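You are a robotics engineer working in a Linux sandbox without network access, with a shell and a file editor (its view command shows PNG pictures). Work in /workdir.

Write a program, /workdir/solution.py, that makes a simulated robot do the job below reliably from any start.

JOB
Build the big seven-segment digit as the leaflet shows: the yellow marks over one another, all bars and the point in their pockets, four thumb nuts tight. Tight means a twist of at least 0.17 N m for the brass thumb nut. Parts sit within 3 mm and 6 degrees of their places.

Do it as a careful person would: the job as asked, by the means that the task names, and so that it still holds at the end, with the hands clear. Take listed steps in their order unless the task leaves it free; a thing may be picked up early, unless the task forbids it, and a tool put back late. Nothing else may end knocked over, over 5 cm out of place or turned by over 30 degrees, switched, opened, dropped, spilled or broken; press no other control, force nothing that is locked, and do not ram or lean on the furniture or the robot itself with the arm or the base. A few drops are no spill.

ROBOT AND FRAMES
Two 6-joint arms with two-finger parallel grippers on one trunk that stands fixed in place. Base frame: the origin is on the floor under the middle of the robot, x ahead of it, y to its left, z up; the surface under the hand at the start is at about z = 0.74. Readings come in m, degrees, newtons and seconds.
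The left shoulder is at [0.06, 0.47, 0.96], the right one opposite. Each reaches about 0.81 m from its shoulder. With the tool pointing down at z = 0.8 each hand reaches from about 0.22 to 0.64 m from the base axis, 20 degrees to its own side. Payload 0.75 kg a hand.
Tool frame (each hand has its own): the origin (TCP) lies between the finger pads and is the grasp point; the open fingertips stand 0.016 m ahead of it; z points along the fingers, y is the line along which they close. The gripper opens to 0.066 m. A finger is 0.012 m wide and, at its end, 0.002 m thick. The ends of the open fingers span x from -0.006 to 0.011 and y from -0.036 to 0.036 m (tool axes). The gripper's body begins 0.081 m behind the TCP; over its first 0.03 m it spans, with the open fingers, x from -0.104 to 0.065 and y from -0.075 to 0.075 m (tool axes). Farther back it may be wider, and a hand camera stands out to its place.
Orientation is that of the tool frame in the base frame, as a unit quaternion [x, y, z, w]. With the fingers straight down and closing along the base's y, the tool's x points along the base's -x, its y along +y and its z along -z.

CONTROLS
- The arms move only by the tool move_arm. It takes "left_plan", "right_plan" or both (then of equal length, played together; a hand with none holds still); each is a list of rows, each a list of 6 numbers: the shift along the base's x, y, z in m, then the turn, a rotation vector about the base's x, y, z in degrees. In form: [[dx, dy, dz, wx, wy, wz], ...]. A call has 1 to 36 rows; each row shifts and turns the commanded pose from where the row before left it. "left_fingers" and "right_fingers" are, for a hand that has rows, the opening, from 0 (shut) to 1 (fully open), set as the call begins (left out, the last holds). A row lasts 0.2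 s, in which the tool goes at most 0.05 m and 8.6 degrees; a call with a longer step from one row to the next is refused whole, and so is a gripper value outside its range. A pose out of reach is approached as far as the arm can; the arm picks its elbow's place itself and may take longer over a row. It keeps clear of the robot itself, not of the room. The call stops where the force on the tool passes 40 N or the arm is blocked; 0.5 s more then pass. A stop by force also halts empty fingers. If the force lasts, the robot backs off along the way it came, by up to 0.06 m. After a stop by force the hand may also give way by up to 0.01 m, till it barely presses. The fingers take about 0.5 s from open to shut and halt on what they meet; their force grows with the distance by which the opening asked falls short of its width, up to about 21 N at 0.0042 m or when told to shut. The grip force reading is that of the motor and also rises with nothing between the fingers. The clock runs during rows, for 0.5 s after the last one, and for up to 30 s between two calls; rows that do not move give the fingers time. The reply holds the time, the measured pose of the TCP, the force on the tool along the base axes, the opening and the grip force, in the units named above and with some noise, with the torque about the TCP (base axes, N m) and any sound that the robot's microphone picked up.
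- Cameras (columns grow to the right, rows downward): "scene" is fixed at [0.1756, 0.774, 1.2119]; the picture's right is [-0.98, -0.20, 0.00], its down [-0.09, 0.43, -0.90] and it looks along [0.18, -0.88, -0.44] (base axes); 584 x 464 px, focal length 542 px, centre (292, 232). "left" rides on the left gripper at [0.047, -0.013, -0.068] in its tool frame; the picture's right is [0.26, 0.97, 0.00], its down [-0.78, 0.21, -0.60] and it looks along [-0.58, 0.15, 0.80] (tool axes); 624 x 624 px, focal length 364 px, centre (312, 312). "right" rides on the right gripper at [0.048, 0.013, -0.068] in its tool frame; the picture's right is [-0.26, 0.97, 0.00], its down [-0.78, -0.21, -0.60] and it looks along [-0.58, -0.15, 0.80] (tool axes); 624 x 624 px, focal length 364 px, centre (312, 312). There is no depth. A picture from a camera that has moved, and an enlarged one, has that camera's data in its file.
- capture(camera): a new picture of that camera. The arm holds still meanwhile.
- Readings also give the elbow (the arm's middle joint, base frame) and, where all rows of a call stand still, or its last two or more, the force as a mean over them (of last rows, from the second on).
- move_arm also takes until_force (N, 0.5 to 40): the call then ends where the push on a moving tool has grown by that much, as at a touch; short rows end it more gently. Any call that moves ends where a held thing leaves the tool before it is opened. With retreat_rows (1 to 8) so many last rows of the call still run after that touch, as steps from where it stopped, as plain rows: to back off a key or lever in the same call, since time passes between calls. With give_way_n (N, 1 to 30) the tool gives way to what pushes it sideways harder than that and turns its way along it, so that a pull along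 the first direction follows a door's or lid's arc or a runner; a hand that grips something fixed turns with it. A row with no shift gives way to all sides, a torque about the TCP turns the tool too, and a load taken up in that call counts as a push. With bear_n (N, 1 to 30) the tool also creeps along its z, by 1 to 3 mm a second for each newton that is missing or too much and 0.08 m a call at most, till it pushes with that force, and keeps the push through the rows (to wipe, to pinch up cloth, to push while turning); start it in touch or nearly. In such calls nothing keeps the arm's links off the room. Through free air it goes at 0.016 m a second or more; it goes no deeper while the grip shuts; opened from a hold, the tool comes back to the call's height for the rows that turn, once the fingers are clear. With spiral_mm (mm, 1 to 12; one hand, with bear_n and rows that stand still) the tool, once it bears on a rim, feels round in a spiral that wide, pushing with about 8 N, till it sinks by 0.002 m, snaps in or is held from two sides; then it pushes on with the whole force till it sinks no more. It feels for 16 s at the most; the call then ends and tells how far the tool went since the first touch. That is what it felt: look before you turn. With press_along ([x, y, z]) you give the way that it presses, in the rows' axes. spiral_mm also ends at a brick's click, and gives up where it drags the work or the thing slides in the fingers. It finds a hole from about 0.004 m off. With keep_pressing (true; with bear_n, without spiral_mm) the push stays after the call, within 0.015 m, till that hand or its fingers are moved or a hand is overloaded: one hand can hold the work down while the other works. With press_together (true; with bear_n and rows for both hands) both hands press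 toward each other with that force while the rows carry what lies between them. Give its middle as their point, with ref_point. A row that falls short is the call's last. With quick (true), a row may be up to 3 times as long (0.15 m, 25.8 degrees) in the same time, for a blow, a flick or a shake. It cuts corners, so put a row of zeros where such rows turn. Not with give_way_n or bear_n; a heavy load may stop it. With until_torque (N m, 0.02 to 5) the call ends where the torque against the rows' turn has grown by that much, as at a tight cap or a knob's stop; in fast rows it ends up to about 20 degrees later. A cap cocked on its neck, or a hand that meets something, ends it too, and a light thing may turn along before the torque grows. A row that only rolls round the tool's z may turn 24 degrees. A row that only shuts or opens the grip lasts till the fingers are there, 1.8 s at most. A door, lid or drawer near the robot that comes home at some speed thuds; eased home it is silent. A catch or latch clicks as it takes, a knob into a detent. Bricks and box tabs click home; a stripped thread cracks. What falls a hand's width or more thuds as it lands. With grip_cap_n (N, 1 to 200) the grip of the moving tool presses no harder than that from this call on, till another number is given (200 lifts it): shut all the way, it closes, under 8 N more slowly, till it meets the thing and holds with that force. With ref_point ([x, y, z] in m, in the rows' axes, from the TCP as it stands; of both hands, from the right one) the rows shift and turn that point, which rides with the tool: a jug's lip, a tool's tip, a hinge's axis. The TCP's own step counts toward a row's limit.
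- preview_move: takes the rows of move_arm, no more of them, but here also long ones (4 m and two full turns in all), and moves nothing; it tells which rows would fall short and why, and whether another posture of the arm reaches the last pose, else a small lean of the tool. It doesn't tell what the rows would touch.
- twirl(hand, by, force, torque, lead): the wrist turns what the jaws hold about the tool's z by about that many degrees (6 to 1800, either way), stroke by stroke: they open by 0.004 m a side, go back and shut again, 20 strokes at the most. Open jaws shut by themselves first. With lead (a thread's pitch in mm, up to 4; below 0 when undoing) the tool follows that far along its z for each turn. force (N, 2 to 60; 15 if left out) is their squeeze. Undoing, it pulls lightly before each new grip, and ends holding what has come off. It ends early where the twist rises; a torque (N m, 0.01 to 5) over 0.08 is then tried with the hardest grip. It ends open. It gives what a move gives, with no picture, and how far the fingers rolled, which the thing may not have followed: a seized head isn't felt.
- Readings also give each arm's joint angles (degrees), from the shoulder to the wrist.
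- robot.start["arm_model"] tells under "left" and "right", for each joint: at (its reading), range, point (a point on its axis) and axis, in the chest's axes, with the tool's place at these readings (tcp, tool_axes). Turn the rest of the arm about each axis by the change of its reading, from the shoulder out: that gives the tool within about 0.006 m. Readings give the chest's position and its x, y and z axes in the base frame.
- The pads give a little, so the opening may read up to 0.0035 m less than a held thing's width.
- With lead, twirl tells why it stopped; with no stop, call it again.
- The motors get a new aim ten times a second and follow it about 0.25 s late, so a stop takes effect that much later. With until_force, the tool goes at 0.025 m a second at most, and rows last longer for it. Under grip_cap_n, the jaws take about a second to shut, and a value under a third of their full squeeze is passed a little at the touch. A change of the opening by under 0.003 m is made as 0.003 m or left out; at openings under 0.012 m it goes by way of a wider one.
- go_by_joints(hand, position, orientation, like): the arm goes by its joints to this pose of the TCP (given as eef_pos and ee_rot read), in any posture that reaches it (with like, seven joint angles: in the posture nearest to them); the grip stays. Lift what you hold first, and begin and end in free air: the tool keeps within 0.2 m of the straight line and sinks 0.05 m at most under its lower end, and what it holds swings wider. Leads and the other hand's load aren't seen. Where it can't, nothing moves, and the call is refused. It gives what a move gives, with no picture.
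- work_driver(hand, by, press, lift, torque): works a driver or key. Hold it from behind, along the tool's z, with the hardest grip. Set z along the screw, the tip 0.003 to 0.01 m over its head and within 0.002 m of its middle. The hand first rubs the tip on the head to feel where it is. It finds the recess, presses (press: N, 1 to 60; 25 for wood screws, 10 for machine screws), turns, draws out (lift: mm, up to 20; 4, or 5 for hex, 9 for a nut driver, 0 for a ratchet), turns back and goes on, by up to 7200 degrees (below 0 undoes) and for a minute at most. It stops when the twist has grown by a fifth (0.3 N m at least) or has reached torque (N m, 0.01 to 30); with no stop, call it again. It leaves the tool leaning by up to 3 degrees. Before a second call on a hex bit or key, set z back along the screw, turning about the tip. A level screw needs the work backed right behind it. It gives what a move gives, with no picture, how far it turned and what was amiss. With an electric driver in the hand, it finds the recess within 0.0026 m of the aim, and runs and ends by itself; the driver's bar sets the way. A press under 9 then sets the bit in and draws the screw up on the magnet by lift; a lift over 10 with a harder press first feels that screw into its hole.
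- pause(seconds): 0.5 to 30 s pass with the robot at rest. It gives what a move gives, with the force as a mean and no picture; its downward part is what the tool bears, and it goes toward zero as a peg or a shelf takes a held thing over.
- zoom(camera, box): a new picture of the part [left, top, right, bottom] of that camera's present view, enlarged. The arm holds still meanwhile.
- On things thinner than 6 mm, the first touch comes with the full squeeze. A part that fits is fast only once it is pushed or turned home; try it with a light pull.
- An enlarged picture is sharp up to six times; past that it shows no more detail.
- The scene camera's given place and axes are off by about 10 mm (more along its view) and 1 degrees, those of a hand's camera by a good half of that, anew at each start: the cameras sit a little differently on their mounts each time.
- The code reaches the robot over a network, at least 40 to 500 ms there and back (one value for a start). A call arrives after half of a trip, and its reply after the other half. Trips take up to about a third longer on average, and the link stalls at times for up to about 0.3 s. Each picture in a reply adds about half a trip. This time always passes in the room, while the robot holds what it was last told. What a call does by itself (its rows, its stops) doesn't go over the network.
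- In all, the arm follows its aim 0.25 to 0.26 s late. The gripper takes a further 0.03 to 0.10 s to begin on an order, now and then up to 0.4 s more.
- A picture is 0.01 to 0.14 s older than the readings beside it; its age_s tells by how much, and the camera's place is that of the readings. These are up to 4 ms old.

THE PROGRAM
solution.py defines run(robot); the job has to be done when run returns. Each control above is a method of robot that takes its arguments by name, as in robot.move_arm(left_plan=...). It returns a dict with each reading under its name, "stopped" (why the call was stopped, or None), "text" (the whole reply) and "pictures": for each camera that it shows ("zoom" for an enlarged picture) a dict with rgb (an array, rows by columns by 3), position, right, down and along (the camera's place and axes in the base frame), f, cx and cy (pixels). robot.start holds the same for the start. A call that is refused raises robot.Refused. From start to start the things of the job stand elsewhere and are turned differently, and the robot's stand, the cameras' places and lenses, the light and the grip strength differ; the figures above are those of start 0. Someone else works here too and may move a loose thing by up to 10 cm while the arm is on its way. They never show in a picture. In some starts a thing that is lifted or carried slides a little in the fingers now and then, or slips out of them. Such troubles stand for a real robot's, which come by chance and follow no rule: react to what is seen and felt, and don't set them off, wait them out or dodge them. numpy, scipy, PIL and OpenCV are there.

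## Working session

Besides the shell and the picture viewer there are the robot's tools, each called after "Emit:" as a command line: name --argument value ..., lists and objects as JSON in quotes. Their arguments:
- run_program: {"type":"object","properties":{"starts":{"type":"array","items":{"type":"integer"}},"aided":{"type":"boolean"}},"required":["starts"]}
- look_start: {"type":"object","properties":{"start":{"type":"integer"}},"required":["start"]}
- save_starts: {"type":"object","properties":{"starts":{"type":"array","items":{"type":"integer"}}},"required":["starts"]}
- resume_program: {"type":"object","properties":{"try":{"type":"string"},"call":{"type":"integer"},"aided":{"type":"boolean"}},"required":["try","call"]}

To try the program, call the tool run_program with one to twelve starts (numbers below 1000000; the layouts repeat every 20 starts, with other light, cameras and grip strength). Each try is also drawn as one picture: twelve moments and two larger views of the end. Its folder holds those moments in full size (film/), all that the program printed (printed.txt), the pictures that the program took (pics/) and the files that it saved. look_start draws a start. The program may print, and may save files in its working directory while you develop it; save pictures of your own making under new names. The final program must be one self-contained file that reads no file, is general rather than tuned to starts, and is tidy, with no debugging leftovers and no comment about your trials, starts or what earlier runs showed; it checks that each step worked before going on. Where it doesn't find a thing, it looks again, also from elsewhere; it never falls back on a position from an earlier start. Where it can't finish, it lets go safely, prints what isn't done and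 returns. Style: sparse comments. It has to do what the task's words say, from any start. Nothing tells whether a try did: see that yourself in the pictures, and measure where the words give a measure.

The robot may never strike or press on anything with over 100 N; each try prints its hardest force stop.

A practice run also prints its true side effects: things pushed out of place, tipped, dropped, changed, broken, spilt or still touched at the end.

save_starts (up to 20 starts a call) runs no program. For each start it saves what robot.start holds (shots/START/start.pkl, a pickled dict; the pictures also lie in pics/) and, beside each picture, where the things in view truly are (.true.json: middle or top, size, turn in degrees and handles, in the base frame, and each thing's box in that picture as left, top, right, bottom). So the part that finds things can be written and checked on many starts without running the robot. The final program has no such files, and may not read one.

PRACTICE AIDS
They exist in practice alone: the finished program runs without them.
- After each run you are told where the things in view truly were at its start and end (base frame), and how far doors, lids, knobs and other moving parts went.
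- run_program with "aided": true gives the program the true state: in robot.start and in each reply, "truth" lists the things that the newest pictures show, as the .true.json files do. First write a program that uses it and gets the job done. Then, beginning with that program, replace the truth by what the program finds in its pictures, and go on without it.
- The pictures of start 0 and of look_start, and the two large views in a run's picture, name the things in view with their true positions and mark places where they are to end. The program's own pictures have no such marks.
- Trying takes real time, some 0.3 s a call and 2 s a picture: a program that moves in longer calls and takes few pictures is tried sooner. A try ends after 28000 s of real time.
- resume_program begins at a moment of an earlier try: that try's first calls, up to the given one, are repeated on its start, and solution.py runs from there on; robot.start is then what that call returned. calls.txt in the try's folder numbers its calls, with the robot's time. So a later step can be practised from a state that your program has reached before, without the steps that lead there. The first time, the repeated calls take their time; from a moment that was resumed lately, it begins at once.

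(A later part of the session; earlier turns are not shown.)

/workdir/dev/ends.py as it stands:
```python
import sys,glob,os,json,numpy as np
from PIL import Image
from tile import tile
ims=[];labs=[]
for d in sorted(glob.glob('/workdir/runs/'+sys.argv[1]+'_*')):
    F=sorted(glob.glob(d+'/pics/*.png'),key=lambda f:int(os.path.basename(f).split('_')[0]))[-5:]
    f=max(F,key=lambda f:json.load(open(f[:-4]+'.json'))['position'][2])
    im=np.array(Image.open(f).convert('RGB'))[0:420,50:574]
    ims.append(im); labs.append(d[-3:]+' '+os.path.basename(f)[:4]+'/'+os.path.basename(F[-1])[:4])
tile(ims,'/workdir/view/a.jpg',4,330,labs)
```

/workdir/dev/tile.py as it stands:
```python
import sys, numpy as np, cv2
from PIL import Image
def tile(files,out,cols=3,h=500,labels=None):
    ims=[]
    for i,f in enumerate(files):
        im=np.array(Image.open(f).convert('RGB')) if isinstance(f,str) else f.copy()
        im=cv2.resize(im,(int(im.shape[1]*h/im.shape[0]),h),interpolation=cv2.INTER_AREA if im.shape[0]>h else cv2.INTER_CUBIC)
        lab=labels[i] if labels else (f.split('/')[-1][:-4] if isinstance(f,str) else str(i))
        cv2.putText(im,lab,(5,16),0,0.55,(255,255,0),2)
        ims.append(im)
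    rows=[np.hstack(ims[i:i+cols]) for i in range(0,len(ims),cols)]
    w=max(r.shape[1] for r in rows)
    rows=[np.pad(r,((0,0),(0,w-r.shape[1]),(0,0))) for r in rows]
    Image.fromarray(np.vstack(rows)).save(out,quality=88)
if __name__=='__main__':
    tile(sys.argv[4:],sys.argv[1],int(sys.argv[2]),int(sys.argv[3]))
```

View /workdir/view/a.jpg

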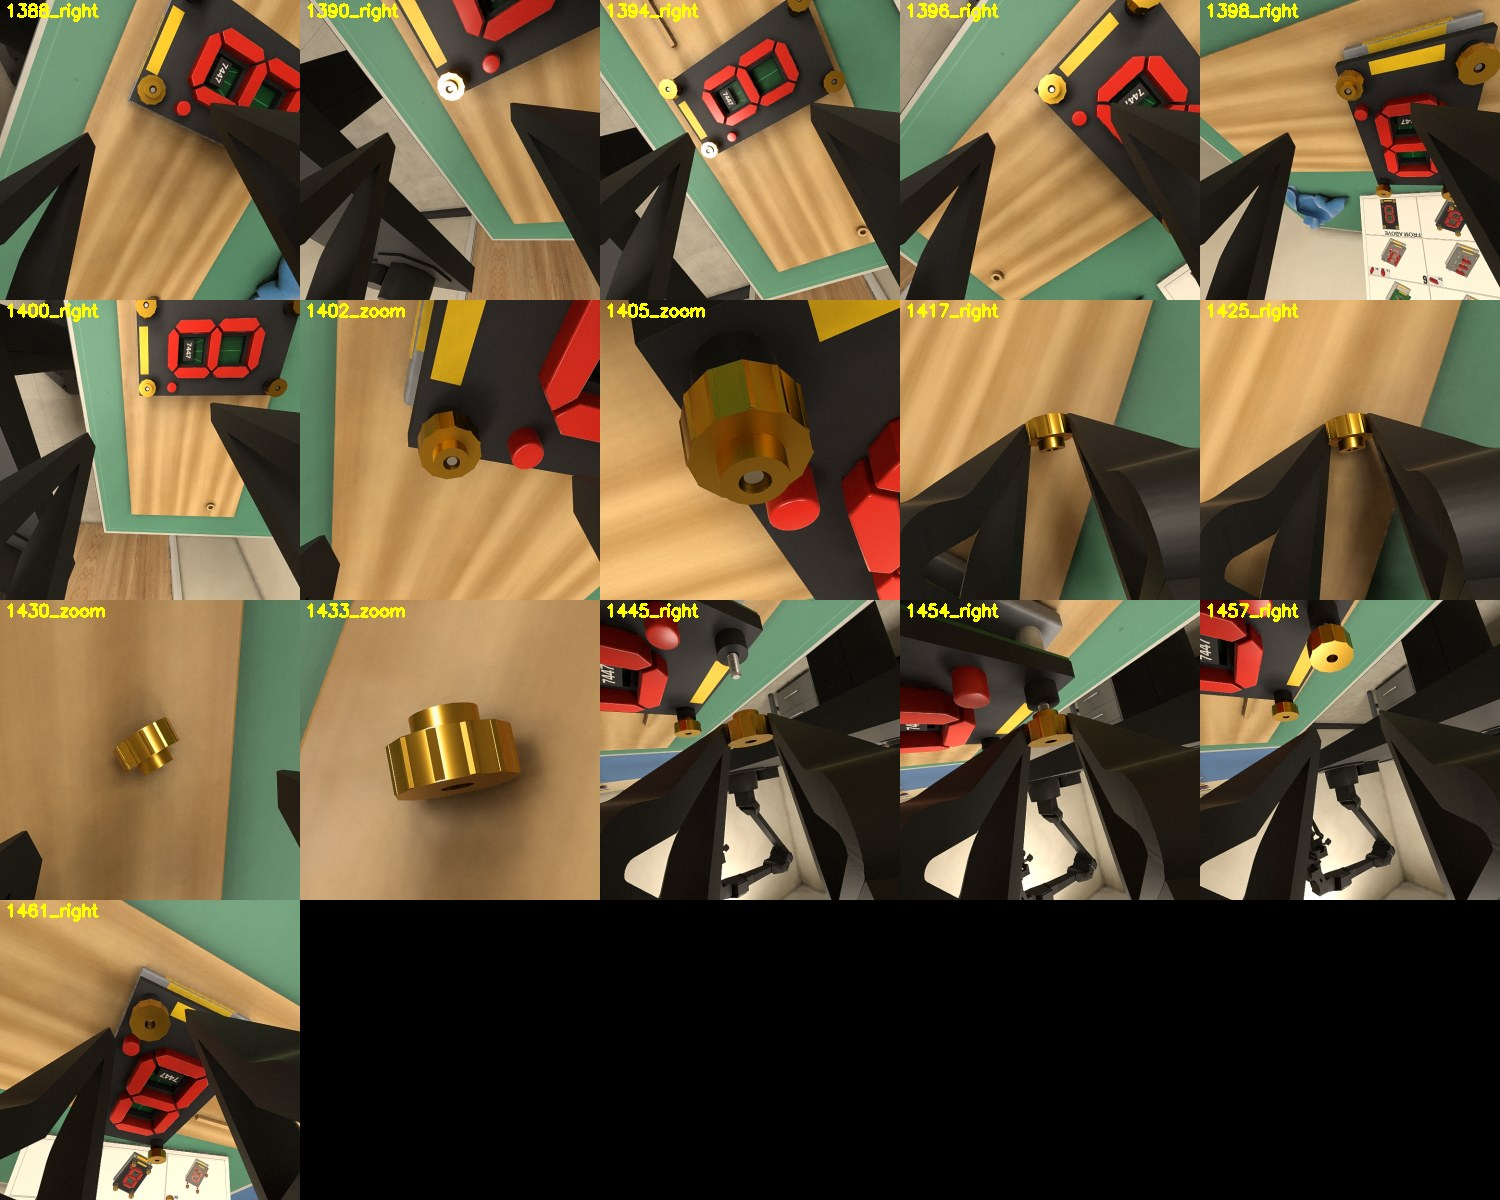

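Emit:
run_program --starts '[840,841,843,844,845,846,848,849,851,855,856,857]' --aided false

```text
start 840: the program ran to its end; ended at 2372 s after 1148 calls; force stops 0; side effects: none; picture: runs/053_start840/film.png
truly, at the start (base frame, m): green lamp board middle [0.385, 0.075, 0.765], turned -90.0 degrees; black reflector middle [0.385, -0.235, 0.759], turned -90.0 degrees; red decimal point middle [0.452, -0.435, 0.76], turned 37.0 degrees; red segment bar middle [0.295, -0.345, 0.76], turned -90.0 degrees; red segment bar middle [0.295, -0.42, 0.76], turned -90.0 degrees; red segment bar middle [0.347, -0.345, 0.76], turned -90.0 degrees; red segment bar middle [0.347, -0.42, 0.76], turned -90.0 degrees; red segment bar middle [0.399, -0.345, 0.76], turned -90.0 degrees; red segment bar middle [0.399, -0.42, 0.76], turned -90.0 degrees; red segment bar middle [0.451, -0.345, 0.76], turned -90.0 degrees; white spacer middle [0.385, 0.21, 0.759], turned -107.0 degrees; white spacer middle [0.445, 0.201, 0.759], turned 56.0 degrees; white spacer middle [0.338, 0.251, 0.759], turned -104.0 degrees; white spacer middle [0.269, 0.297, 0.759], turned -108.0 degrees; brass thumb nut middle [0.293, 0.231, 0.756], turned 104.0 degrees; brass thumb nut middle [0.31, 0.321, 0.747], turned -73.0 degrees
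truly, at the end (base frame, m): green lamp board middle [0.389, -0.077, 0.789], turned -91.0 degrees; black reflector middle [0.389, -0.078, 0.793], turned -91.0 degrees; red decimal point middle [0.333, -0.125, 0.794], turned 64.0 degrees; red segment bar middle [0.418, -0.05, 0.794], turned 179.0 degrees; red segment bar middle [0.361, -0.106, 0.794], turned 180.0 degrees; red segment bar middle [0.333, -0.077, 0.794], turned -91.0 degrees; red segment bar middle [0.362, -0.05, 0.794], turned 179.0 degrees; red segment bar middle [0.389, -0.078, 0.794], turned -91.0 degrees; red segment bar middle [0.417, -0.106, 0.794], turned 179.0 degrees; red segment bar middle [0.445, -0.078, 0.794], turned -91.0 degrees; white spacer middle [0.298, -0.027, 0.771], turned -109.0 degrees; brass thumb nut middle [0.481, -0.127, 0.811], turned -131.0 degrees; brass thumb nut middle [0.297, -0.124, 0.811], turned 118.0 degrees; brass thumb nut middle [0.298, -0.028, 0.811], turned -128.0 degrees; brass thumb nut middle [0.482, -0.031, 0.811], turned -9.0 degrees
A nut is down after 6.5 turns of the fingers, with a twist of up to 0.44 N m.
A nut is down after 6.4 turns of the fingers, with a twist of up to 0.39 N m.
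A nut is down after 6.4 turns of the fingers, with a twist of up to 0.42 N m.
A nut is down after 6.5 turns of the fingers, with a twist of up to 0.41 N m.
The digit is built and its four nuts are tight.

start 841: the program ran to its end; ended at 2328 s after 1162 calls; force stops 0; side effects: none; picture: runs/053_start841/film.png
truly, at the start (base frame, m): green lamp board middle [0.385, 0.175, 0.765], turned -90.0 degrees; black reflector middle [0.385, -0.135, 0.759], turned -90.0 degrees; red decimal point middle [0.482, -0.258, 0.76], turned -120.0 degrees; red segment bar middle [0.295, -0.245, 0.76], turned -90.0 degrees; red segment bar middle [0.298, -0.305, 0.76], turned -175.0 degrees; red segment bar middle [0.481, -0.322, 0.76], turned 130.0 degrees; red segment bar middle [0.347, -0.32, 0.76], turned -90.0 degrees; red segment bar middle [0.399, -0.245, 0.76], turned -90.0 degrees; red segment bar middle [0.413, -0.309, 0.76], turned -6.0 degrees; red segment bar middle [0.451, -0.245, 0.76], turned -90.0 degrees; white spacer middle [0.301, 0.27, 0.759], turned 46.0 degrees; white spacer middle [0.322, 0.422, 0.747], turned 164.0 degrees; white spacer middle [0.352, 0.418, 0.75], turned 82.0 degrees; white spacer middle [0.469, 0.282, 0.759], turned 90.0 degrees; brass thumb nut middle [0.301, 0.35, 0.756], turned 90.0 degrees; brass thumb nut middle [0.344, 0.289, 0.756], turned -95.0 degrees
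truly, at the end (base frame, m): green lamp board middle [0.388, 0.021, 0.789], turned -89.0 degrees; black reflector middle [0.389, 0.02, 0.793], turned -89.0 degrees; red decimal point middle [0.334, -0.029, 0.794], turned -29.0 degrees; red segment bar middle [0.333, 0.019, 0.794], turned -89.0 degrees; red segment bar middle [0.418, -0.007, 0.794], turned 1.0 degrees; red segment bar middle [0.362, -0.008, 0.794], turned 1.0 degrees; red segment bar middle [0.361, 0.047, 0.794], turned 1.0 degrees; red segment bar middle [0.389, 0.02, 0.794], turned -89.0 degrees; red segment bar middle [0.417, 0.049, 0.794], turned -180.0 degrees; red segment bar middle [0.445, 0.021, 0.794], turned -89.0 degrees; white spacer middle [0.296, 0.067, 0.771], turned -159.0 degrees; white spacer middle [0.48, 0.07, 0.771], turned 79.0 degrees; brass thumb nut middle [0.298, -0.029, 0.811], turned 28.0 degrees; brass thumb nut middle [0.296, 0.067, 0.811], turned -44.0 degrees; brass thumb nut middle [0.482, -0.026, 0.811], turned -23.0 degrees
A nut is down after 6.4 turns of the fingers, with a twist of up to 0.44 N m.
A nut is down after 6.4 turns of the fingers, with a twist of up to 0.53 N m.
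A nut is down after 6.4 turns of the fingers, with a twist of up to 0.45 N m.
A nut is down after 6.4 turns of the fingers, with a twist of up to 0.43 N m.
The digit is built and its four nuts are tight.

start 843: the program ran to its end; ended at 3107 s after 1346 calls; force stops 0; side effects: none; picture: runs/053_start843/film.png
truly, at the start (base frame, m): green lamp board middle [0.485, 0.125, 0.765], turned -90.0 degrees; black reflector middle [0.485, -0.185, 0.759], turned -90.0 degrees; red decimal point middle [0.573, -0.393, 0.76], turned 62.0 degrees; red segment bar middle [0.395, -0.295, 0.76], turned -90.0 degrees; red segment bar middle [0.398, -0.383, 0.76], turned -54.0 degrees; red segment bar middle [0.447, -0.295, 0.76], turned -90.0 degrees; red segment bar middle [0.442, -0.384, 0.76], turned -87.0 degrees; red segment bar middle [0.499, -0.295, 0.76], turned -90.0 degrees; red segment bar middle [0.499, -0.37, 0.76], turned -90.0 degrees; red segment bar middle [0.567, -0.3, 0.76], turned -74.0 degrees; white spacer middle [0.491, 0.252, 0.759], turned -47.0 degrees; white spacer middle [0.447, 0.278, 0.759], turned 3.0 degrees; white spacer middle [0.403, 0.337, 0.759], turned -86.0 degrees; white spacer middle [0.572, 0.28, 0.759], turned -56.0 degrees; brass thumb nut middle [0.449, 0.342, 0.756], turned 27.0 degrees; brass thumb nut middle [0.549, 0.358, 0.751], turned 147.0 degrees
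truly, at the end (base frame, m): green lamp board middle [0.486, -0.034, 0.789], turned -93.0 degrees; black reflector middle [0.485, -0.034, 0.793], turned -93.0 degrees; red decimal point middle [0.426, -0.079, 0.794], turned 5.0 degrees; red segment bar middle [0.429, -0.031, 0.794], turned -93.0 degrees; red segment bar middle [0.455, -0.061, 0.794], turned -3.0 degrees; red segment bar middle [0.485, -0.034, 0.794], turned -93.0 degrees; red segment bar middle [0.458, -0.005, 0.794], turned -3.0 degrees; red segment bar middle [0.541, -0.037, 0.794], turned -93.0 degrees; red segment bar middle [0.511, -0.064, 0.794], turned -3.0 degrees; red segment bar middle [0.514, -0.007, 0.794], turned 177.0 degrees; white spacer middle [0.58, 0.008, 0.771], turned -30.0 degrees; white spacer middle [0.397, 0.019, 0.771], turned 3.0 degrees; white spacer middle [0.391, -0.076, 0.771], turned -55.0 degrees; brass thumb nut middle [0.397, 0.019, 0.811], turned -72.0 degrees; brass thumb nut middle [0.391, -0.076, 0.811], turned -30.0 degrees; brass thumb nut middle [0.58, 0.009, 0.811], turned -43.0 degrees
A nut is down after 6.5 turns of the fingers, with a twist of up to 0.44 N m.
A nut is down after 6.4 turns of the fingers, with a twist of up to 0.38 N m.
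A nut is down after 6.5 turns of the fingers, with a twist of up to 0.37 N m.
A nut is down after 6.5 turns of the fingers, with a twist of up to 0.44 N m.
The digit is built and its four nuts are tight.

start 844: the program ran to its end; ended at 2689 s after 1296 calls; force stops 0; side effects: none; picture: runs/053_start844/film.png
truly, at the start (base frame, m): green lamp board middle [0.404, 0.122, 0.764], turned 92.0 degrees; black reflector middle [0.485, -0.185, 0.759], turned -90.0 degrees; red decimal point middle [0.551, -0.37, 0.76], turned 90.0 degrees; red segment bar middle [0.395, -0.295, 0.76], turned -90.0 degrees; red segment bar middle [0.395, -0.37, 0.76], turned -90.0 degrees; red segment bar middle [0.447, -0.295, 0.76], turned -90.0 degrees; red segment bar middle [0.449, -0.384, 0.76], turned 127.0 degrees; red segment bar middle [0.499, -0.295, 0.76], turned -90.0 degrees; red segment bar middle [0.499, -0.37, 0.76], turned -90.0 degrees; red segment bar middle [0.55, -0.326, 0.76], turned -179.0 degrees; white spacer middle [0.401, 0.232, 0.759], turned 90.0 degrees; white spacer middle [0.456, 0.374, 0.75], turned 0.0 degrees; white spacer middle [0.517, 0.37, 0.747], turned 180.0 degrees; white spacer middle [0.569, 0.232, 0.759], turned 90.0 degrees; brass thumb nut middle [0.407, 0.349, 0.756], turned 136.0 degrees; brass thumb nut middle [0.514, 0.311, 0.756], turned -29.0 degrees
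truly, at the end (base frame, m): green lamp board middle [0.488, -0.031, 0.789], turned -91.0 degrees; black reflector middle [0.488, -0.031, 0.793], turned -91.0 degrees; red decimal point middle [0.43, -0.077, 0.794], turned 88.0 degrees; red segment bar middle [0.432, -0.03, 0.794], turned -91.0 degrees; red segment bar middle [0.46, -0.002, 0.794], turned -1.0 degrees; red segment bar middle [0.488, -0.031, 0.794], turned 89.0 degrees; red segment bar middle [0.459, -0.058, 0.794], turned -1.0 degrees; red segment bar middle [0.543, -0.031, 0.794], turned -91.0 degrees; red segment bar middle [0.516, -0.003, 0.794], turned -1.0 degrees; red segment bar middle [0.515, -0.059, 0.794], turned -1.0 degrees; brass thumb nut middle [0.397, 0.019, 0.811], turned -159.0 degrees; brass thumb nut middle [0.579, -0.081, 0.811], turned -9.0 degrees; brass thumb nut middle [0.395, -0.077, 0.811], turned 56.0 degrees; brass thumb nut middle [0.581, 0.015, 0.811], turned -16.0 degrees
A nut is down after 6.4 turns of the fingers, with a twist of up to 0.26 N m.
A nut is down after 6.5 turns of the fingers, with a twist of up to 0.39 N m.
A nut is down after 6.4 turns of the fingers, with a twist of up to 0.42 N m.
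A nut is down after 6.7 turns of the fingers, with a twist of up to 0.37 N m.
The digit is built and its four nuts are tight.

start 845: the program ran to its end; ended at 3219 s after 1804 calls; force stops 0; side effects: none; picture: runs/053_start845/film.png
truly, at the start (base frame, m): green lamp board middle [0.435, 0.025, 0.765], turned -90.0 degrees; black reflector middle [0.435, -0.285, 0.759], turned -90.0 degrees; red decimal point middle [0.531, -0.414, 0.76], turned 67.0 degrees; red segment bar middle [0.345, -0.395, 0.76], turned -90.0 degrees; red segment bar middle [0.344, -0.486, 0.76], turned -115.0 degrees; red segment bar middle [0.397, -0.395, 0.76], turned -90.0 degrees; red segment bar middle [0.397, -0.47, 0.76], turned -90.0 degrees; red segment bar middle [0.449, -0.395, 0.76], turned -90.0 degrees; red segment bar middle [0.449, -0.47, 0.76], turned -90.0 degrees; red segment bar middle [0.501, -0.395, 0.76], turned -90.0 degrees; white spacer middle [0.356, 0.237, 0.759], turned 28.0 degrees; white spacer middle [0.451, 0.248, 0.759], turned 108.0 degrees; white spacer middle [0.437, 0.111, 0.759], turned -24.0 degrees; white spacer middle [0.326, 0.269, 0.747], turned -13.0 degrees; brass thumb nut middle [0.351, 0.152, 0.756], turned -128.0 degrees; brass thumb nut middle [0.475, 0.15, 0.756], turned -170.0 degrees
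truly, at the end (base frame, m): green lamp board middle [0.437, -0.131, 0.789], turned -90.0 degrees; black reflector middle [0.436, -0.131, 0.793], turned -90.0 degrees; red segment bar middle [0.38, -0.132, 0.794], turned -89.0 degrees; red segment bar middle [0.407, -0.104, 0.794], turned -180.0 degrees; red segment bar middle [0.436, -0.131, 0.794], turned -90.0 degrees; red segment bar middle [0.464, -0.159, 0.794], turned -180.0 degrees; red segment bar middle [0.408, -0.159, 0.794], turned -180.0 degrees; red segment bar middle [0.463, -0.103, 0.794], turned -180.0 degrees; red segment bar middle [0.492, -0.131, 0.794], turned -90.0 degrees; brass thumb nut middle [0.528, -0.179, 0.811], turned -5.0 degrees; brass thumb nut middle [0.528, -0.083, 0.811], turned 138.0 degrees; brass thumb nut middle [0.344, -0.083, 0.811], turned -129.0 degrees; brass thumb nut middle [0.344, -0.179, 0.811], turned -115.0 degrees; digit base middle [0.436, -0.131, 0.783], turned -90.0 degrees; digit kit board middle [0.438, -0.13, 0.748], turned -90.0 degrees
A nut is down after 6.4 turns of the fingers, with a twist of up to 0.47 N m.
A nut is down after 6.4 turns of the fingers, with a twist of up to 0.38 N m.
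A nut is down after 6.4 turns of the fingers, with a twist of up to 0.41 N m.
A nut is down after 6.6 turns of the fingers, with a twist of up to 0.47 N m.
The digit is built and its four nuts are tight.

start 846: the program ran to its end; ended at 2647 s after 1265 calls; force stops 0; side effects: none; picture: runs/053_start846/film.png
truly, at the start (base frame, m): green lamp board middle [0.485, 0.125, 0.765], turned -90.0 degrees; black reflector middle [0.485, -0.185, 0.759], turned -90.0 degrees; red decimal point middle [0.57, -0.296, 0.76], turned -34.0 degrees; red segment bar middle [0.395, -0.295, 0.76], turned -90.0 degrees; red segment bar middle [0.395, -0.37, 0.76], turned -90.0 degrees; red segment bar middle [0.447, -0.295, 0.76], turned -90.0 degrees; red segment bar middle [0.455, -0.363, 0.76], turned -81.0 degrees; red segment bar middle [0.499, -0.295, 0.76], turned -90.0 degrees; red segment bar middle [0.575, -0.389, 0.76], turned -126.0 degrees; red segment bar middle [0.549, -0.341, 0.76], turned 174.0 degrees; white spacer middle [0.513, 0.337, 0.759], turned -18.0 degrees; white spacer middle [0.529, 0.209, 0.759], turned 9.0 degrees; white spacer middle [0.536, 0.26, 0.759], turned 46.0 degrees; white spacer middle [0.561, 0.227, 0.759], turned -22.0 degrees; brass thumb nut middle [0.423, 0.298, 0.756], turned -14.0 degrees; brass thumb nut middle [0.436, 0.374, 0.747], turned -2.0 degrees
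truly, at the end (base frame, m): green lamp board middle [0.489, -0.034, 0.789], turned -91.0 degrees; black reflector middle [0.489, -0.035, 0.793], turned -91.0 degrees; red decimal point middle [0.432, -0.082, 0.794], turned -36.0 degrees; red segment bar middle [0.433, -0.033, 0.794], turned 89.0 degrees; red segment bar middle [0.462, -0.006, 0.794], turned 178.0 degrees; red segment bar middle [0.489, -0.034, 0.794], turned -91.0 degrees; red segment bar middle [0.518, -0.007, 0.794], turned 179.0 degrees; red segment bar middle [0.545, -0.036, 0.794], turned -91.0 degrees; red segment bar middle [0.46, -0.062, 0.794], turned 179.0 degrees; red segment bar middle [0.516, -0.063, 0.794], turned 179.0 degrees; white spacer middle [0.582, 0.011, 0.771], turned 22.0 degrees; brass thumb nut middle [0.396, -0.08, 0.811], turned 165.0 degrees; brass thumb nut middle [0.58, -0.085, 0.811], turned 38.0 degrees; brass thumb nut middle [0.582, 0.011, 0.811], turned 102.0 degrees
A nut is down after 6.5 turns of the fingers, with a twist of up to 0.52 N m.
A nut is down after 6.6 turns of the fingers, with a twist of up to 0.50 N m.
A nut is down after 6.5 turns of the fingers, with a twist of up to 0.54 N m.
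A nut is down after 6.5 turns of the fingers, with a twist of up to 0.42 N m.
The digit is built and its four nuts are tight.

start 848: the program ran to its end; ended at 2313 s after 1158 calls; force stops 0; side effects: none; picture: runs/053_start848/film.png
truly, at the start (base frame, m): green lamp board middle [0.385, 0.125, 0.765], turned -90.0 degrees; black reflector middle [0.385, -0.185, 0.759], turned -90.0 degrees; red decimal point middle [0.469, -0.359, 0.76], turned 144.0 degrees; red segment bar middle [0.286, -0.301, 0.76], turned -146.0 degrees; red segment bar middle [0.295, -0.37, 0.76], turned -90.0 degrees; red segment bar middle [0.347, -0.295, 0.76], turned -90.0 degrees; red segment bar middle [0.347, -0.37, 0.76], turned -90.0 degrees; red segment bar middle [0.385, -0.314, 0.76], turned -71.0 degrees; red segment bar middle [0.408, -0.38, 0.76], turned 17.0 degrees; red segment bar middle [0.451, -0.295, 0.76], turned -90.0 degrees; white spacer middle [0.421, 0.229, 0.759], turned 106.0 degrees; white spacer middle [0.288, 0.209, 0.759], turned -179.0 degrees; white spacer middle [0.329, 0.248, 0.759], turned -91.0 degrees; white spacer middle [0.462, 0.342, 0.759], turned -82.0 degrees; brass thumb nut middle [0.415, 0.374, 0.747], turned -113.0 degrees; brass thumb nut middle [0.369, 0.267, 0.756], turned 39.0 degrees
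truly, at the end (base frame, m): green lamp board middle [0.386, -0.031, 0.789], turned -91.0 degrees; black reflector middle [0.386, -0.032, 0.793], turned -91.0 degrees; red decimal point middle [0.33, -0.078, 0.794], turned 141.0 degrees; red segment bar middle [0.331, -0.03, 0.794], turned -91.0 degrees; red segment bar middle [0.359, -0.003, 0.794], turned 178.0 degrees; red segment bar middle [0.386, -0.031, 0.794], turned -92.0 degrees; red segment bar middle [0.415, -0.004, 0.794], turned 178.0 degrees; red segment bar middle [0.358, -0.059, 0.794], turned 178.0 degrees; white spacer middle [0.297, 0.019, 0.771], turned -125.0 degrees; brass thumb nut middle [0.296, 0.019, 0.811], turned 177.0 degrees; brass thumb nut middle [0.294, -0.077, 0.811], turned 157.0 degrees; brass thumb nut middle [0.48, 0.014, 0.811], turned 113.0 degrees
A nut is down after 6.5 turns of the fingers, with a twist of up to 0.50 N m.
A nut is down after 6.4 turns of the fingers, with a twist of up to 0.49 N m.
A nut is down after 6.4 turns of the fingers, with a twist of up to 0.48 N m.
A nut is down after 6.4 turns of the fingers, with a twist of up to 0.46 N m.
The digit is built and its four nuts are tight.

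start 849: the program ran to its end; ended at 3081 s after 1378 calls; force stops 0; side effects: none; picture: runs/053_start849/film.png
truly, at the start (base frame, m): green lamp board middle [0.435, 0.125, 0.765], turned -90.0 degrees; black reflector middle [0.435, -0.185, 0.759], turned -90.0 degrees; red decimal point middle [0.534, -0.388, 0.76], turned -64.0 degrees; red segment bar middle [0.345, -0.295, 0.76], turned -90.0 degrees; red segment bar middle [0.345, -0.37, 0.76], turned -90.0 degrees; red segment bar middle [0.397, -0.295, 0.76], turned -90.0 degrees; red segment bar middle [0.397, -0.37, 0.76], turned -90.0 degrees; red segment bar middle [0.449, -0.295, 0.76], turned -90.0 degrees; red segment bar middle [0.449, -0.37, 0.76], turned -90.0 degrees; red segment bar middle [0.501, -0.295, 0.76], turned -90.0 degrees; white spacer middle [0.366, 0.368, 0.747], turned 166.0 degrees; white spacer middle [0.45, 0.319, 0.759], turned -109.0 degrees; white spacer middle [0.395, 0.303, 0.759], turned -154.0 degrees; white spacer middle [0.519, 0.232, 0.759], turned 90.0 degrees; brass thumb nut middle [0.451, 0.271, 0.756], turned 36.0 degrees; brass thumb nut middle [0.347, 0.248, 0.756], turned -71.0 degrees
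truly, at the end (base frame, m): green lamp board middle [0.44, -0.03, 0.789], turned -91.0 degrees; black reflector middle [0.44, -0.03, 0.793], turned -91.0 degrees; red decimal point middle [0.383, -0.076, 0.794], turned -65.0 degrees; red segment bar middle [0.468, -0.002, 0.794], turned 179.0 degrees; red segment bar middle [0.411, -0.057, 0.794], turned 179.0 degrees; red segment bar middle [0.384, -0.029, 0.794], turned -91.0 degrees; red segment bar middle [0.412, -0.001, 0.794], turned 179.0 degrees; red segment bar middle [0.44, -0.03, 0.794], turned -91.0 degrees; red segment bar middle [0.467, -0.058, 0.794], turned 179.0 degrees; red segment bar middle [0.496, -0.03, 0.794], turned -91.0 degrees; white spacer middle [0.349, 0.019, 0.771], turned -125.0 degrees; white spacer middle [0.533, 0.017, 0.771], turned -32.0 degrees; brass thumb nut middle [0.533, 0.017, 0.811], turned -98.0 degrees; brass thumb nut middle [0.531, -0.079, 0.811], turned 134.0 degrees; brass thumb nut middle [0.347, -0.077, 0.811], turned 144.0 degrees; brass thumb nut middle [0.349, 0.019, 0.811], turned -171.0 degrees
A nut is down after 6.5 turns of the fingers, with a twist of up to 0.45 N m.
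A nut is down after 6.4 turns of the fingers, with a twist of up to 0.43 N m.
A nut is down after 6.5 turns of the fingers, with a twist of up to 0.36 N m.
A nut is down after 6.5 turns of the fingers, with a twist of up to 0.38 N m.
The digit is built and its four nuts are tight.

start 851: the program ran to its end; ended at 2863 s after 1265 calls; force stops 0; side effects: none; picture: runs/053_start851/film.png
truly, at the start (base frame, m): green lamp board middle [0.435, 0.175, 0.765], turned -90.0 degrees; black reflector middle [0.435, -0.135, 0.759], turned -90.0 degrees; red decimal point middle [0.485, -0.241, 0.76], turned 119.0 degrees; red segment bar middle [0.345, -0.245, 0.76], turned -90.0 degrees; red segment bar middle [0.345, -0.32, 0.76], turned -90.0 degrees; red segment bar middle [0.397, -0.245, 0.76], turned -90.0 degrees; red segment bar middle [0.39, -0.335, 0.76], turned 1.0 degrees; red segment bar middle [0.449, -0.245, 0.76], turned -90.0 degrees; red segment bar middle [0.449, -0.32, 0.76], turned -90.0 degrees; red segment bar middle [0.534, -0.254, 0.76], turned -145.0 degrees; white spacer middle [0.498, 0.396, 0.759], turned 91.0 degrees; white spacer middle [0.459, 0.415, 0.75], turned 26.0 degrees; white spacer middle [0.393, 0.409, 0.75], turned -162.0 degrees; white spacer middle [0.519, 0.282, 0.759], turned 90.0 degrees; brass thumb nut middle [0.342, 0.408, 0.751], turned -59.0 degrees; brass thumb nut middle [0.4, 0.291, 0.756], turned -7.0 degrees
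truly, at the end (base frame, m): green lamp board middle [0.44, 0.022, 0.789], turned -91.0 degrees; black reflector middle [0.439, 0.021, 0.793], turned -91.0 degrees; red decimal point middle [0.382, -0.025, 0.794], turned 116.0 degrees; red segment bar middle [0.384, 0.023, 0.794], turned -91.0 degrees; red segment bar middle [0.412, 0.05, 0.794], turned -1.0 degrees; red segment bar middle [0.439, 0.021, 0.794], turned -91.0 degrees; red segment bar middle [0.411, -0.006, 0.794], turned -1.0 degrees; red segment bar middle [0.495, 0.02, 0.794], turned -91.0 degrees; red segment bar middle [0.467, -0.007, 0.794], turned -1.0 degrees; red segment bar middle [0.468, 0.049, 0.794], turned -1.0 degrees; white spacer middle [0.349, 0.072, 0.771], turned 169.0 degrees; white spacer middle [0.533, 0.067, 0.771], turned 72.0 degrees; brass thumb nut middle [0.347, -0.025, 0.811], turned 44.0 degrees; brass thumb nut middle [0.533, 0.067, 0.811], turned 28.0 degrees; brass thumb nut middle [0.349, 0.071, 0.811], turned -4.0 degrees; brass thumb nut middle [0.531, -0.029, 0.811], turned -87.0 degrees
A nut is down after 6.5 turns of the fingers, with a twist of up to 0.32 N m.
A nut is down after 7.0 turns of the fingers, with a twist of up to 0.38 N m.
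A nut is down after 6.6 turns of the fingers, with a twist of up to 0.38 N m.
A nut is down after 6.5 turns of the fingers, with a twist of up to 0.40 N m.
The digit is built and its four nuts are tight.

start 855: the program ran to its end; ended at 2989 s after 1410 calls; force stops 0; side effects: none; picture: runs/053_start855/film.png
truly, at the start (base frame, m): green lamp board middle [0.485, 0.075, 0.765], turned -90.0 degrees; black reflector middle [0.453, -0.225, 0.759], turned 85.0 degrees; red decimal point middle [0.57, -0.421, 0.76], turned -55.0 degrees; red segment bar middle [0.395, -0.345, 0.76], turned -90.0 degrees; red segment bar middle [0.395, -0.42, 0.76], turned -90.0 degrees; red segment bar middle [0.447, -0.345, 0.76], turned -90.0 degrees; red segment bar middle [0.447, -0.42, 0.76], turned -90.0 degrees; red segment bar middle [0.48, -0.346, 0.76], turned -78.0 degrees; red segment bar middle [0.499, -0.42, 0.76], turned -90.0 degrees; red segment bar middle [0.551, -0.345, 0.76], turned -90.0 degrees; white spacer middle [0.542, 0.31, 0.75], turned 2.0 degrees; white spacer middle [0.42, 0.16, 0.759], turned 118.0 degrees; white spacer middle [0.583, 0.162, 0.759], turned 20.0 degrees; brass thumb nut middle [0.39, 0.265, 0.756], turned -126.0 degrees; brass thumb nut middle [0.468, 0.224, 0.756], turned -68.0 degrees; brass thumb nut middle [0.52, 0.178, 0.756], turned -91.0 degrees
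truly, at the end (base frame, m): green lamp board middle [0.489, -0.077, 0.789], turned -90.0 degrees; black reflector middle [0.49, -0.077, 0.793], turned -90.0 degrees; red decimal point middle [0.434, -0.125, 0.794], turned -56.0 degrees; red segment bar middle [0.517, -0.049, 0.794], turned 0.0 degrees; red segment bar middle [0.462, -0.105, 0.794], turned -180.0 degrees; red segment bar middle [0.462, -0.049, 0.794], turned 0.0 degrees; red segment bar middle [0.489, -0.077, 0.794], turned 90.0 degrees; red segment bar middle [0.517, -0.105, 0.794], turned -180.0 degrees; red segment bar middle [0.545, -0.077, 0.794], turned -90.0 degrees; brass thumb nut middle [0.397, -0.03, 0.811], turned 68.0 degrees; brass thumb nut middle [0.581, -0.029, 0.811], turned -178.0 degrees; brass thumb nut middle [0.398, -0.126, 0.811], turned -114.0 degrees
A nut is down after 6.8 turns of the fingers, with a twist of up to 0.41 N m.
A nut is down after 6.5 turns of the fingers, with a twist of up to 0.33 N m.
A nut is down after 6.4 turns of the fingers, with a twist of up to 0.50 N m.
A nut is down after 6.4 turns of the fingers, with a twist of up to 0.52 N m.
The digit is built and its four nuts are tight.

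start 856: the program ran to its end; ended at 2956 s after 1233 calls; force stops 0; side effects: none; picture: runs/053_start856/film.png
truly, at the start (base frame, m): green lamp board middle [0.435, 0.125, 0.765], turned -90.0 degrees; black reflector middle [0.435, -0.185, 0.759], turned -90.0 degrees; red decimal point middle [0.529, -0.384, 0.76], turned 80.0 degrees; red segment bar middle [0.345, -0.295, 0.76], turned -90.0 degrees; red segment bar middle [0.359, -0.362, 0.76], turned 85.0 degrees; red segment bar middle [0.397, -0.295, 0.76], turned -90.0 degrees; red segment bar middle [0.397, -0.37, 0.76], turned -90.0 degrees; red segment bar middle [0.449, -0.295, 0.76], turned -90.0 degrees; red segment bar middle [0.449, -0.37, 0.76], turned -90.0 degrees; red segment bar middle [0.501, -0.324, 0.76], turned -21.0 degrees; white spacer middle [0.398, 0.299, 0.759], turned -164.0 degrees; white spacer middle [0.388, 0.257, 0.759], turned 170.0 degrees; white spacer middle [0.498, 0.217, 0.759], turned -122.0 degrees; white spacer middle [0.318, 0.308, 0.759], turned -122.0 degrees; brass thumb nut middle [0.471, 0.372, 0.747], turned 153.0 degrees; brass thumb nut middle [0.434, 0.3, 0.756], turned 92.0 degrees
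truly, at the end (base frame, m): green lamp board middle [0.44, -0.034, 0.789], turned -91.0 degrees; black reflector middle [0.44, -0.035, 0.793], turned -91.0 degrees; red decimal point middle [0.382, -0.081, 0.794], turned 79.0 degrees; red segment bar middle [0.384, -0.033, 0.794], turned -91.0 degrees; red segment bar middle [0.413, -0.006, 0.794], turned -1.0 degrees; red segment bar middle [0.44, -0.034, 0.794], turned -91.0 degrees; red segment bar middle [0.411, -0.062, 0.794], turned 178.0 degrees; red segment bar middle [0.496, -0.036, 0.794], turned -91.0 degrees; red segment bar middle [0.467, -0.063, 0.794], turned 179.0 degrees; red segment bar middle [0.468, -0.007, 0.794], turned 179.0 degrees; brass thumb nut middle [0.531, -0.084, 0.811], turned -23.0 degrees; brass thumb nut middle [0.533, 0.012, 0.811], turned 179.0 degrees; brass thumb nut middle [0.349, 0.016, 0.811], turned 130.0 degrees; brass thumb nut middle [0.347, -0.08, 0.811], turned -43.0 degrees
A nut is down after 6.6 turns of the fingers, with a twist of up to 0.37 N m.
A nut is down after 6.5 turns of the fingers, with a twist of up to 0.47 N m.
A nut is down after 6.5 turns of the fingers, with a twist of up to 0.51 N m.
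A nut is down after 6.5 turns of the fingers, with a twist of up to 0.47 N m.
The digit is built and its four nuts are tight.

start 857: the program ran to its end; ended at 3324 s after 1468 calls; force stops 0; side effects: none; picture: runs/053_start857/film.png
truly, at the start (base frame, m): green lamp board middle [0.448, 0.13, 0.765], turned 92.0 degrees; black reflector middle [0.485, -0.185, 0.759], turned -90.0 degrees; red decimal point middle [0.578, -0.374, 0.76], turned -154.0 degrees; red segment bar middle [0.395, -0.295, 0.76], turned -90.0 degrees; red segment bar middle [0.395, -0.37, 0.76], turned -90.0 degrees; red segment bar middle [0.447, -0.295, 0.76], turned -90.0 degrees; red segment bar middle [0.447, -0.37, 0.76], turned -90.0 degrees; red segment bar middle [0.573, -0.285, 0.76], turned -90.0 degrees; red segment bar middle [0.499, -0.37, 0.76], turned -90.0 degrees; red segment bar middle [0.533, -0.296, 0.76], turned -75.0 degrees; white spacer middle [0.389, 0.224, 0.759], turned -98.0 degrees; white spacer middle [0.443, 0.218, 0.759], turned 127.0 degrees; white spacer middle [0.531, 0.259, 0.759], turned 63.0 degrees; white spacer middle [0.569, 0.232, 0.759], turned 90.0 degrees; brass thumb nut middle [0.388, 0.265, 0.756], turned 39.0 degrees; brass thumb nut middle [0.467, 0.328, 0.756], turned -159.0 degrees
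truly, at the end (base frame, m): green lamp board middle [0.49, -0.033, 0.789], turned -91.0 degrees; black reflector middle [0.49, -0.033, 0.793], turned -91.0 degrees; red decimal point middle [0.433, -0.08, 0.794], turned -96.0 degrees; red segment bar middle [0.434, -0.032, 0.794], turned -91.0 degrees; red segment bar middle [0.461, -0.06, 0.794], turned 179.0 degrees; red segment bar middle [0.489, -0.033, 0.794], turned 89.0 degrees; red segment bar middle [0.462, -0.005, 0.794], turned -1.0 degrees; red segment bar middle [0.545, -0.034, 0.794], turned -91.0 degrees; red segment bar middle [0.517, -0.061, 0.794], turned -1.0 degrees; red segment bar middle [0.518, -0.006, 0.794], turned 179.0 degrees; brass thumb nut middle [0.581, -0.083, 0.811], turned -6.0 degrees; brass thumb nut middle [0.399, 0.017, 0.811], turned -140.0 degrees; brass thumb nut middle [0.583, 0.013, 0.811], turned -118.0 degrees; brass thumb nut middle [0.397, -0.079, 0.811], turned 36.0 degrees
A nut is down after 6.5 turns of the fingers, with a twist of up to 0.37 N m.
A nut is down after 6.6 turns of the fingers, with a twist of up to 0.35 N m.
A nut is down after 6.5 turns of the fingers, with a twist of up to 0.31 N m.
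A nut is down after 6.5 turns of the fingers, with a twist of up to 0.33 N m.
The digit is built and its four nuts are tight.
```

```bash
cd /workdir; cmp solution.py solution_v9.py && cmp solution.py runs/053_start840/solution.py && echo same; cd dev; python3 ends.py 053; for d in ../runs/053_*; do echo $d $(tail -1 $d/printed.txt); done
```

```text
same
../runs/053_start840 The digit is built and its four nuts are tight.
../runs/053_start841 The digit is built and its four nuts are tight.
../runs/053_start843 The digit is built and its four nuts are tight.
../runs/053_start844 The digit is built and its four nuts are tight.
../runs/053_start845 The digit is built and its four nuts are tight.
../runs/053_start846 The digit is built and its four nuts are tight.
../runs/053_start848 The digit is built and its four nuts are tight.
../runs/053_start849 The digit is built and its four nuts are tight.
../runs/053_start851 The digit is built and its four nuts are tight.
../runs/053_start855 The digit is built and its four nuts are tight.
../runs/053_start856 The digit is built and its four nuts are tight.
../runs/053_start857 The digit is built and its four nuts are tight.
```

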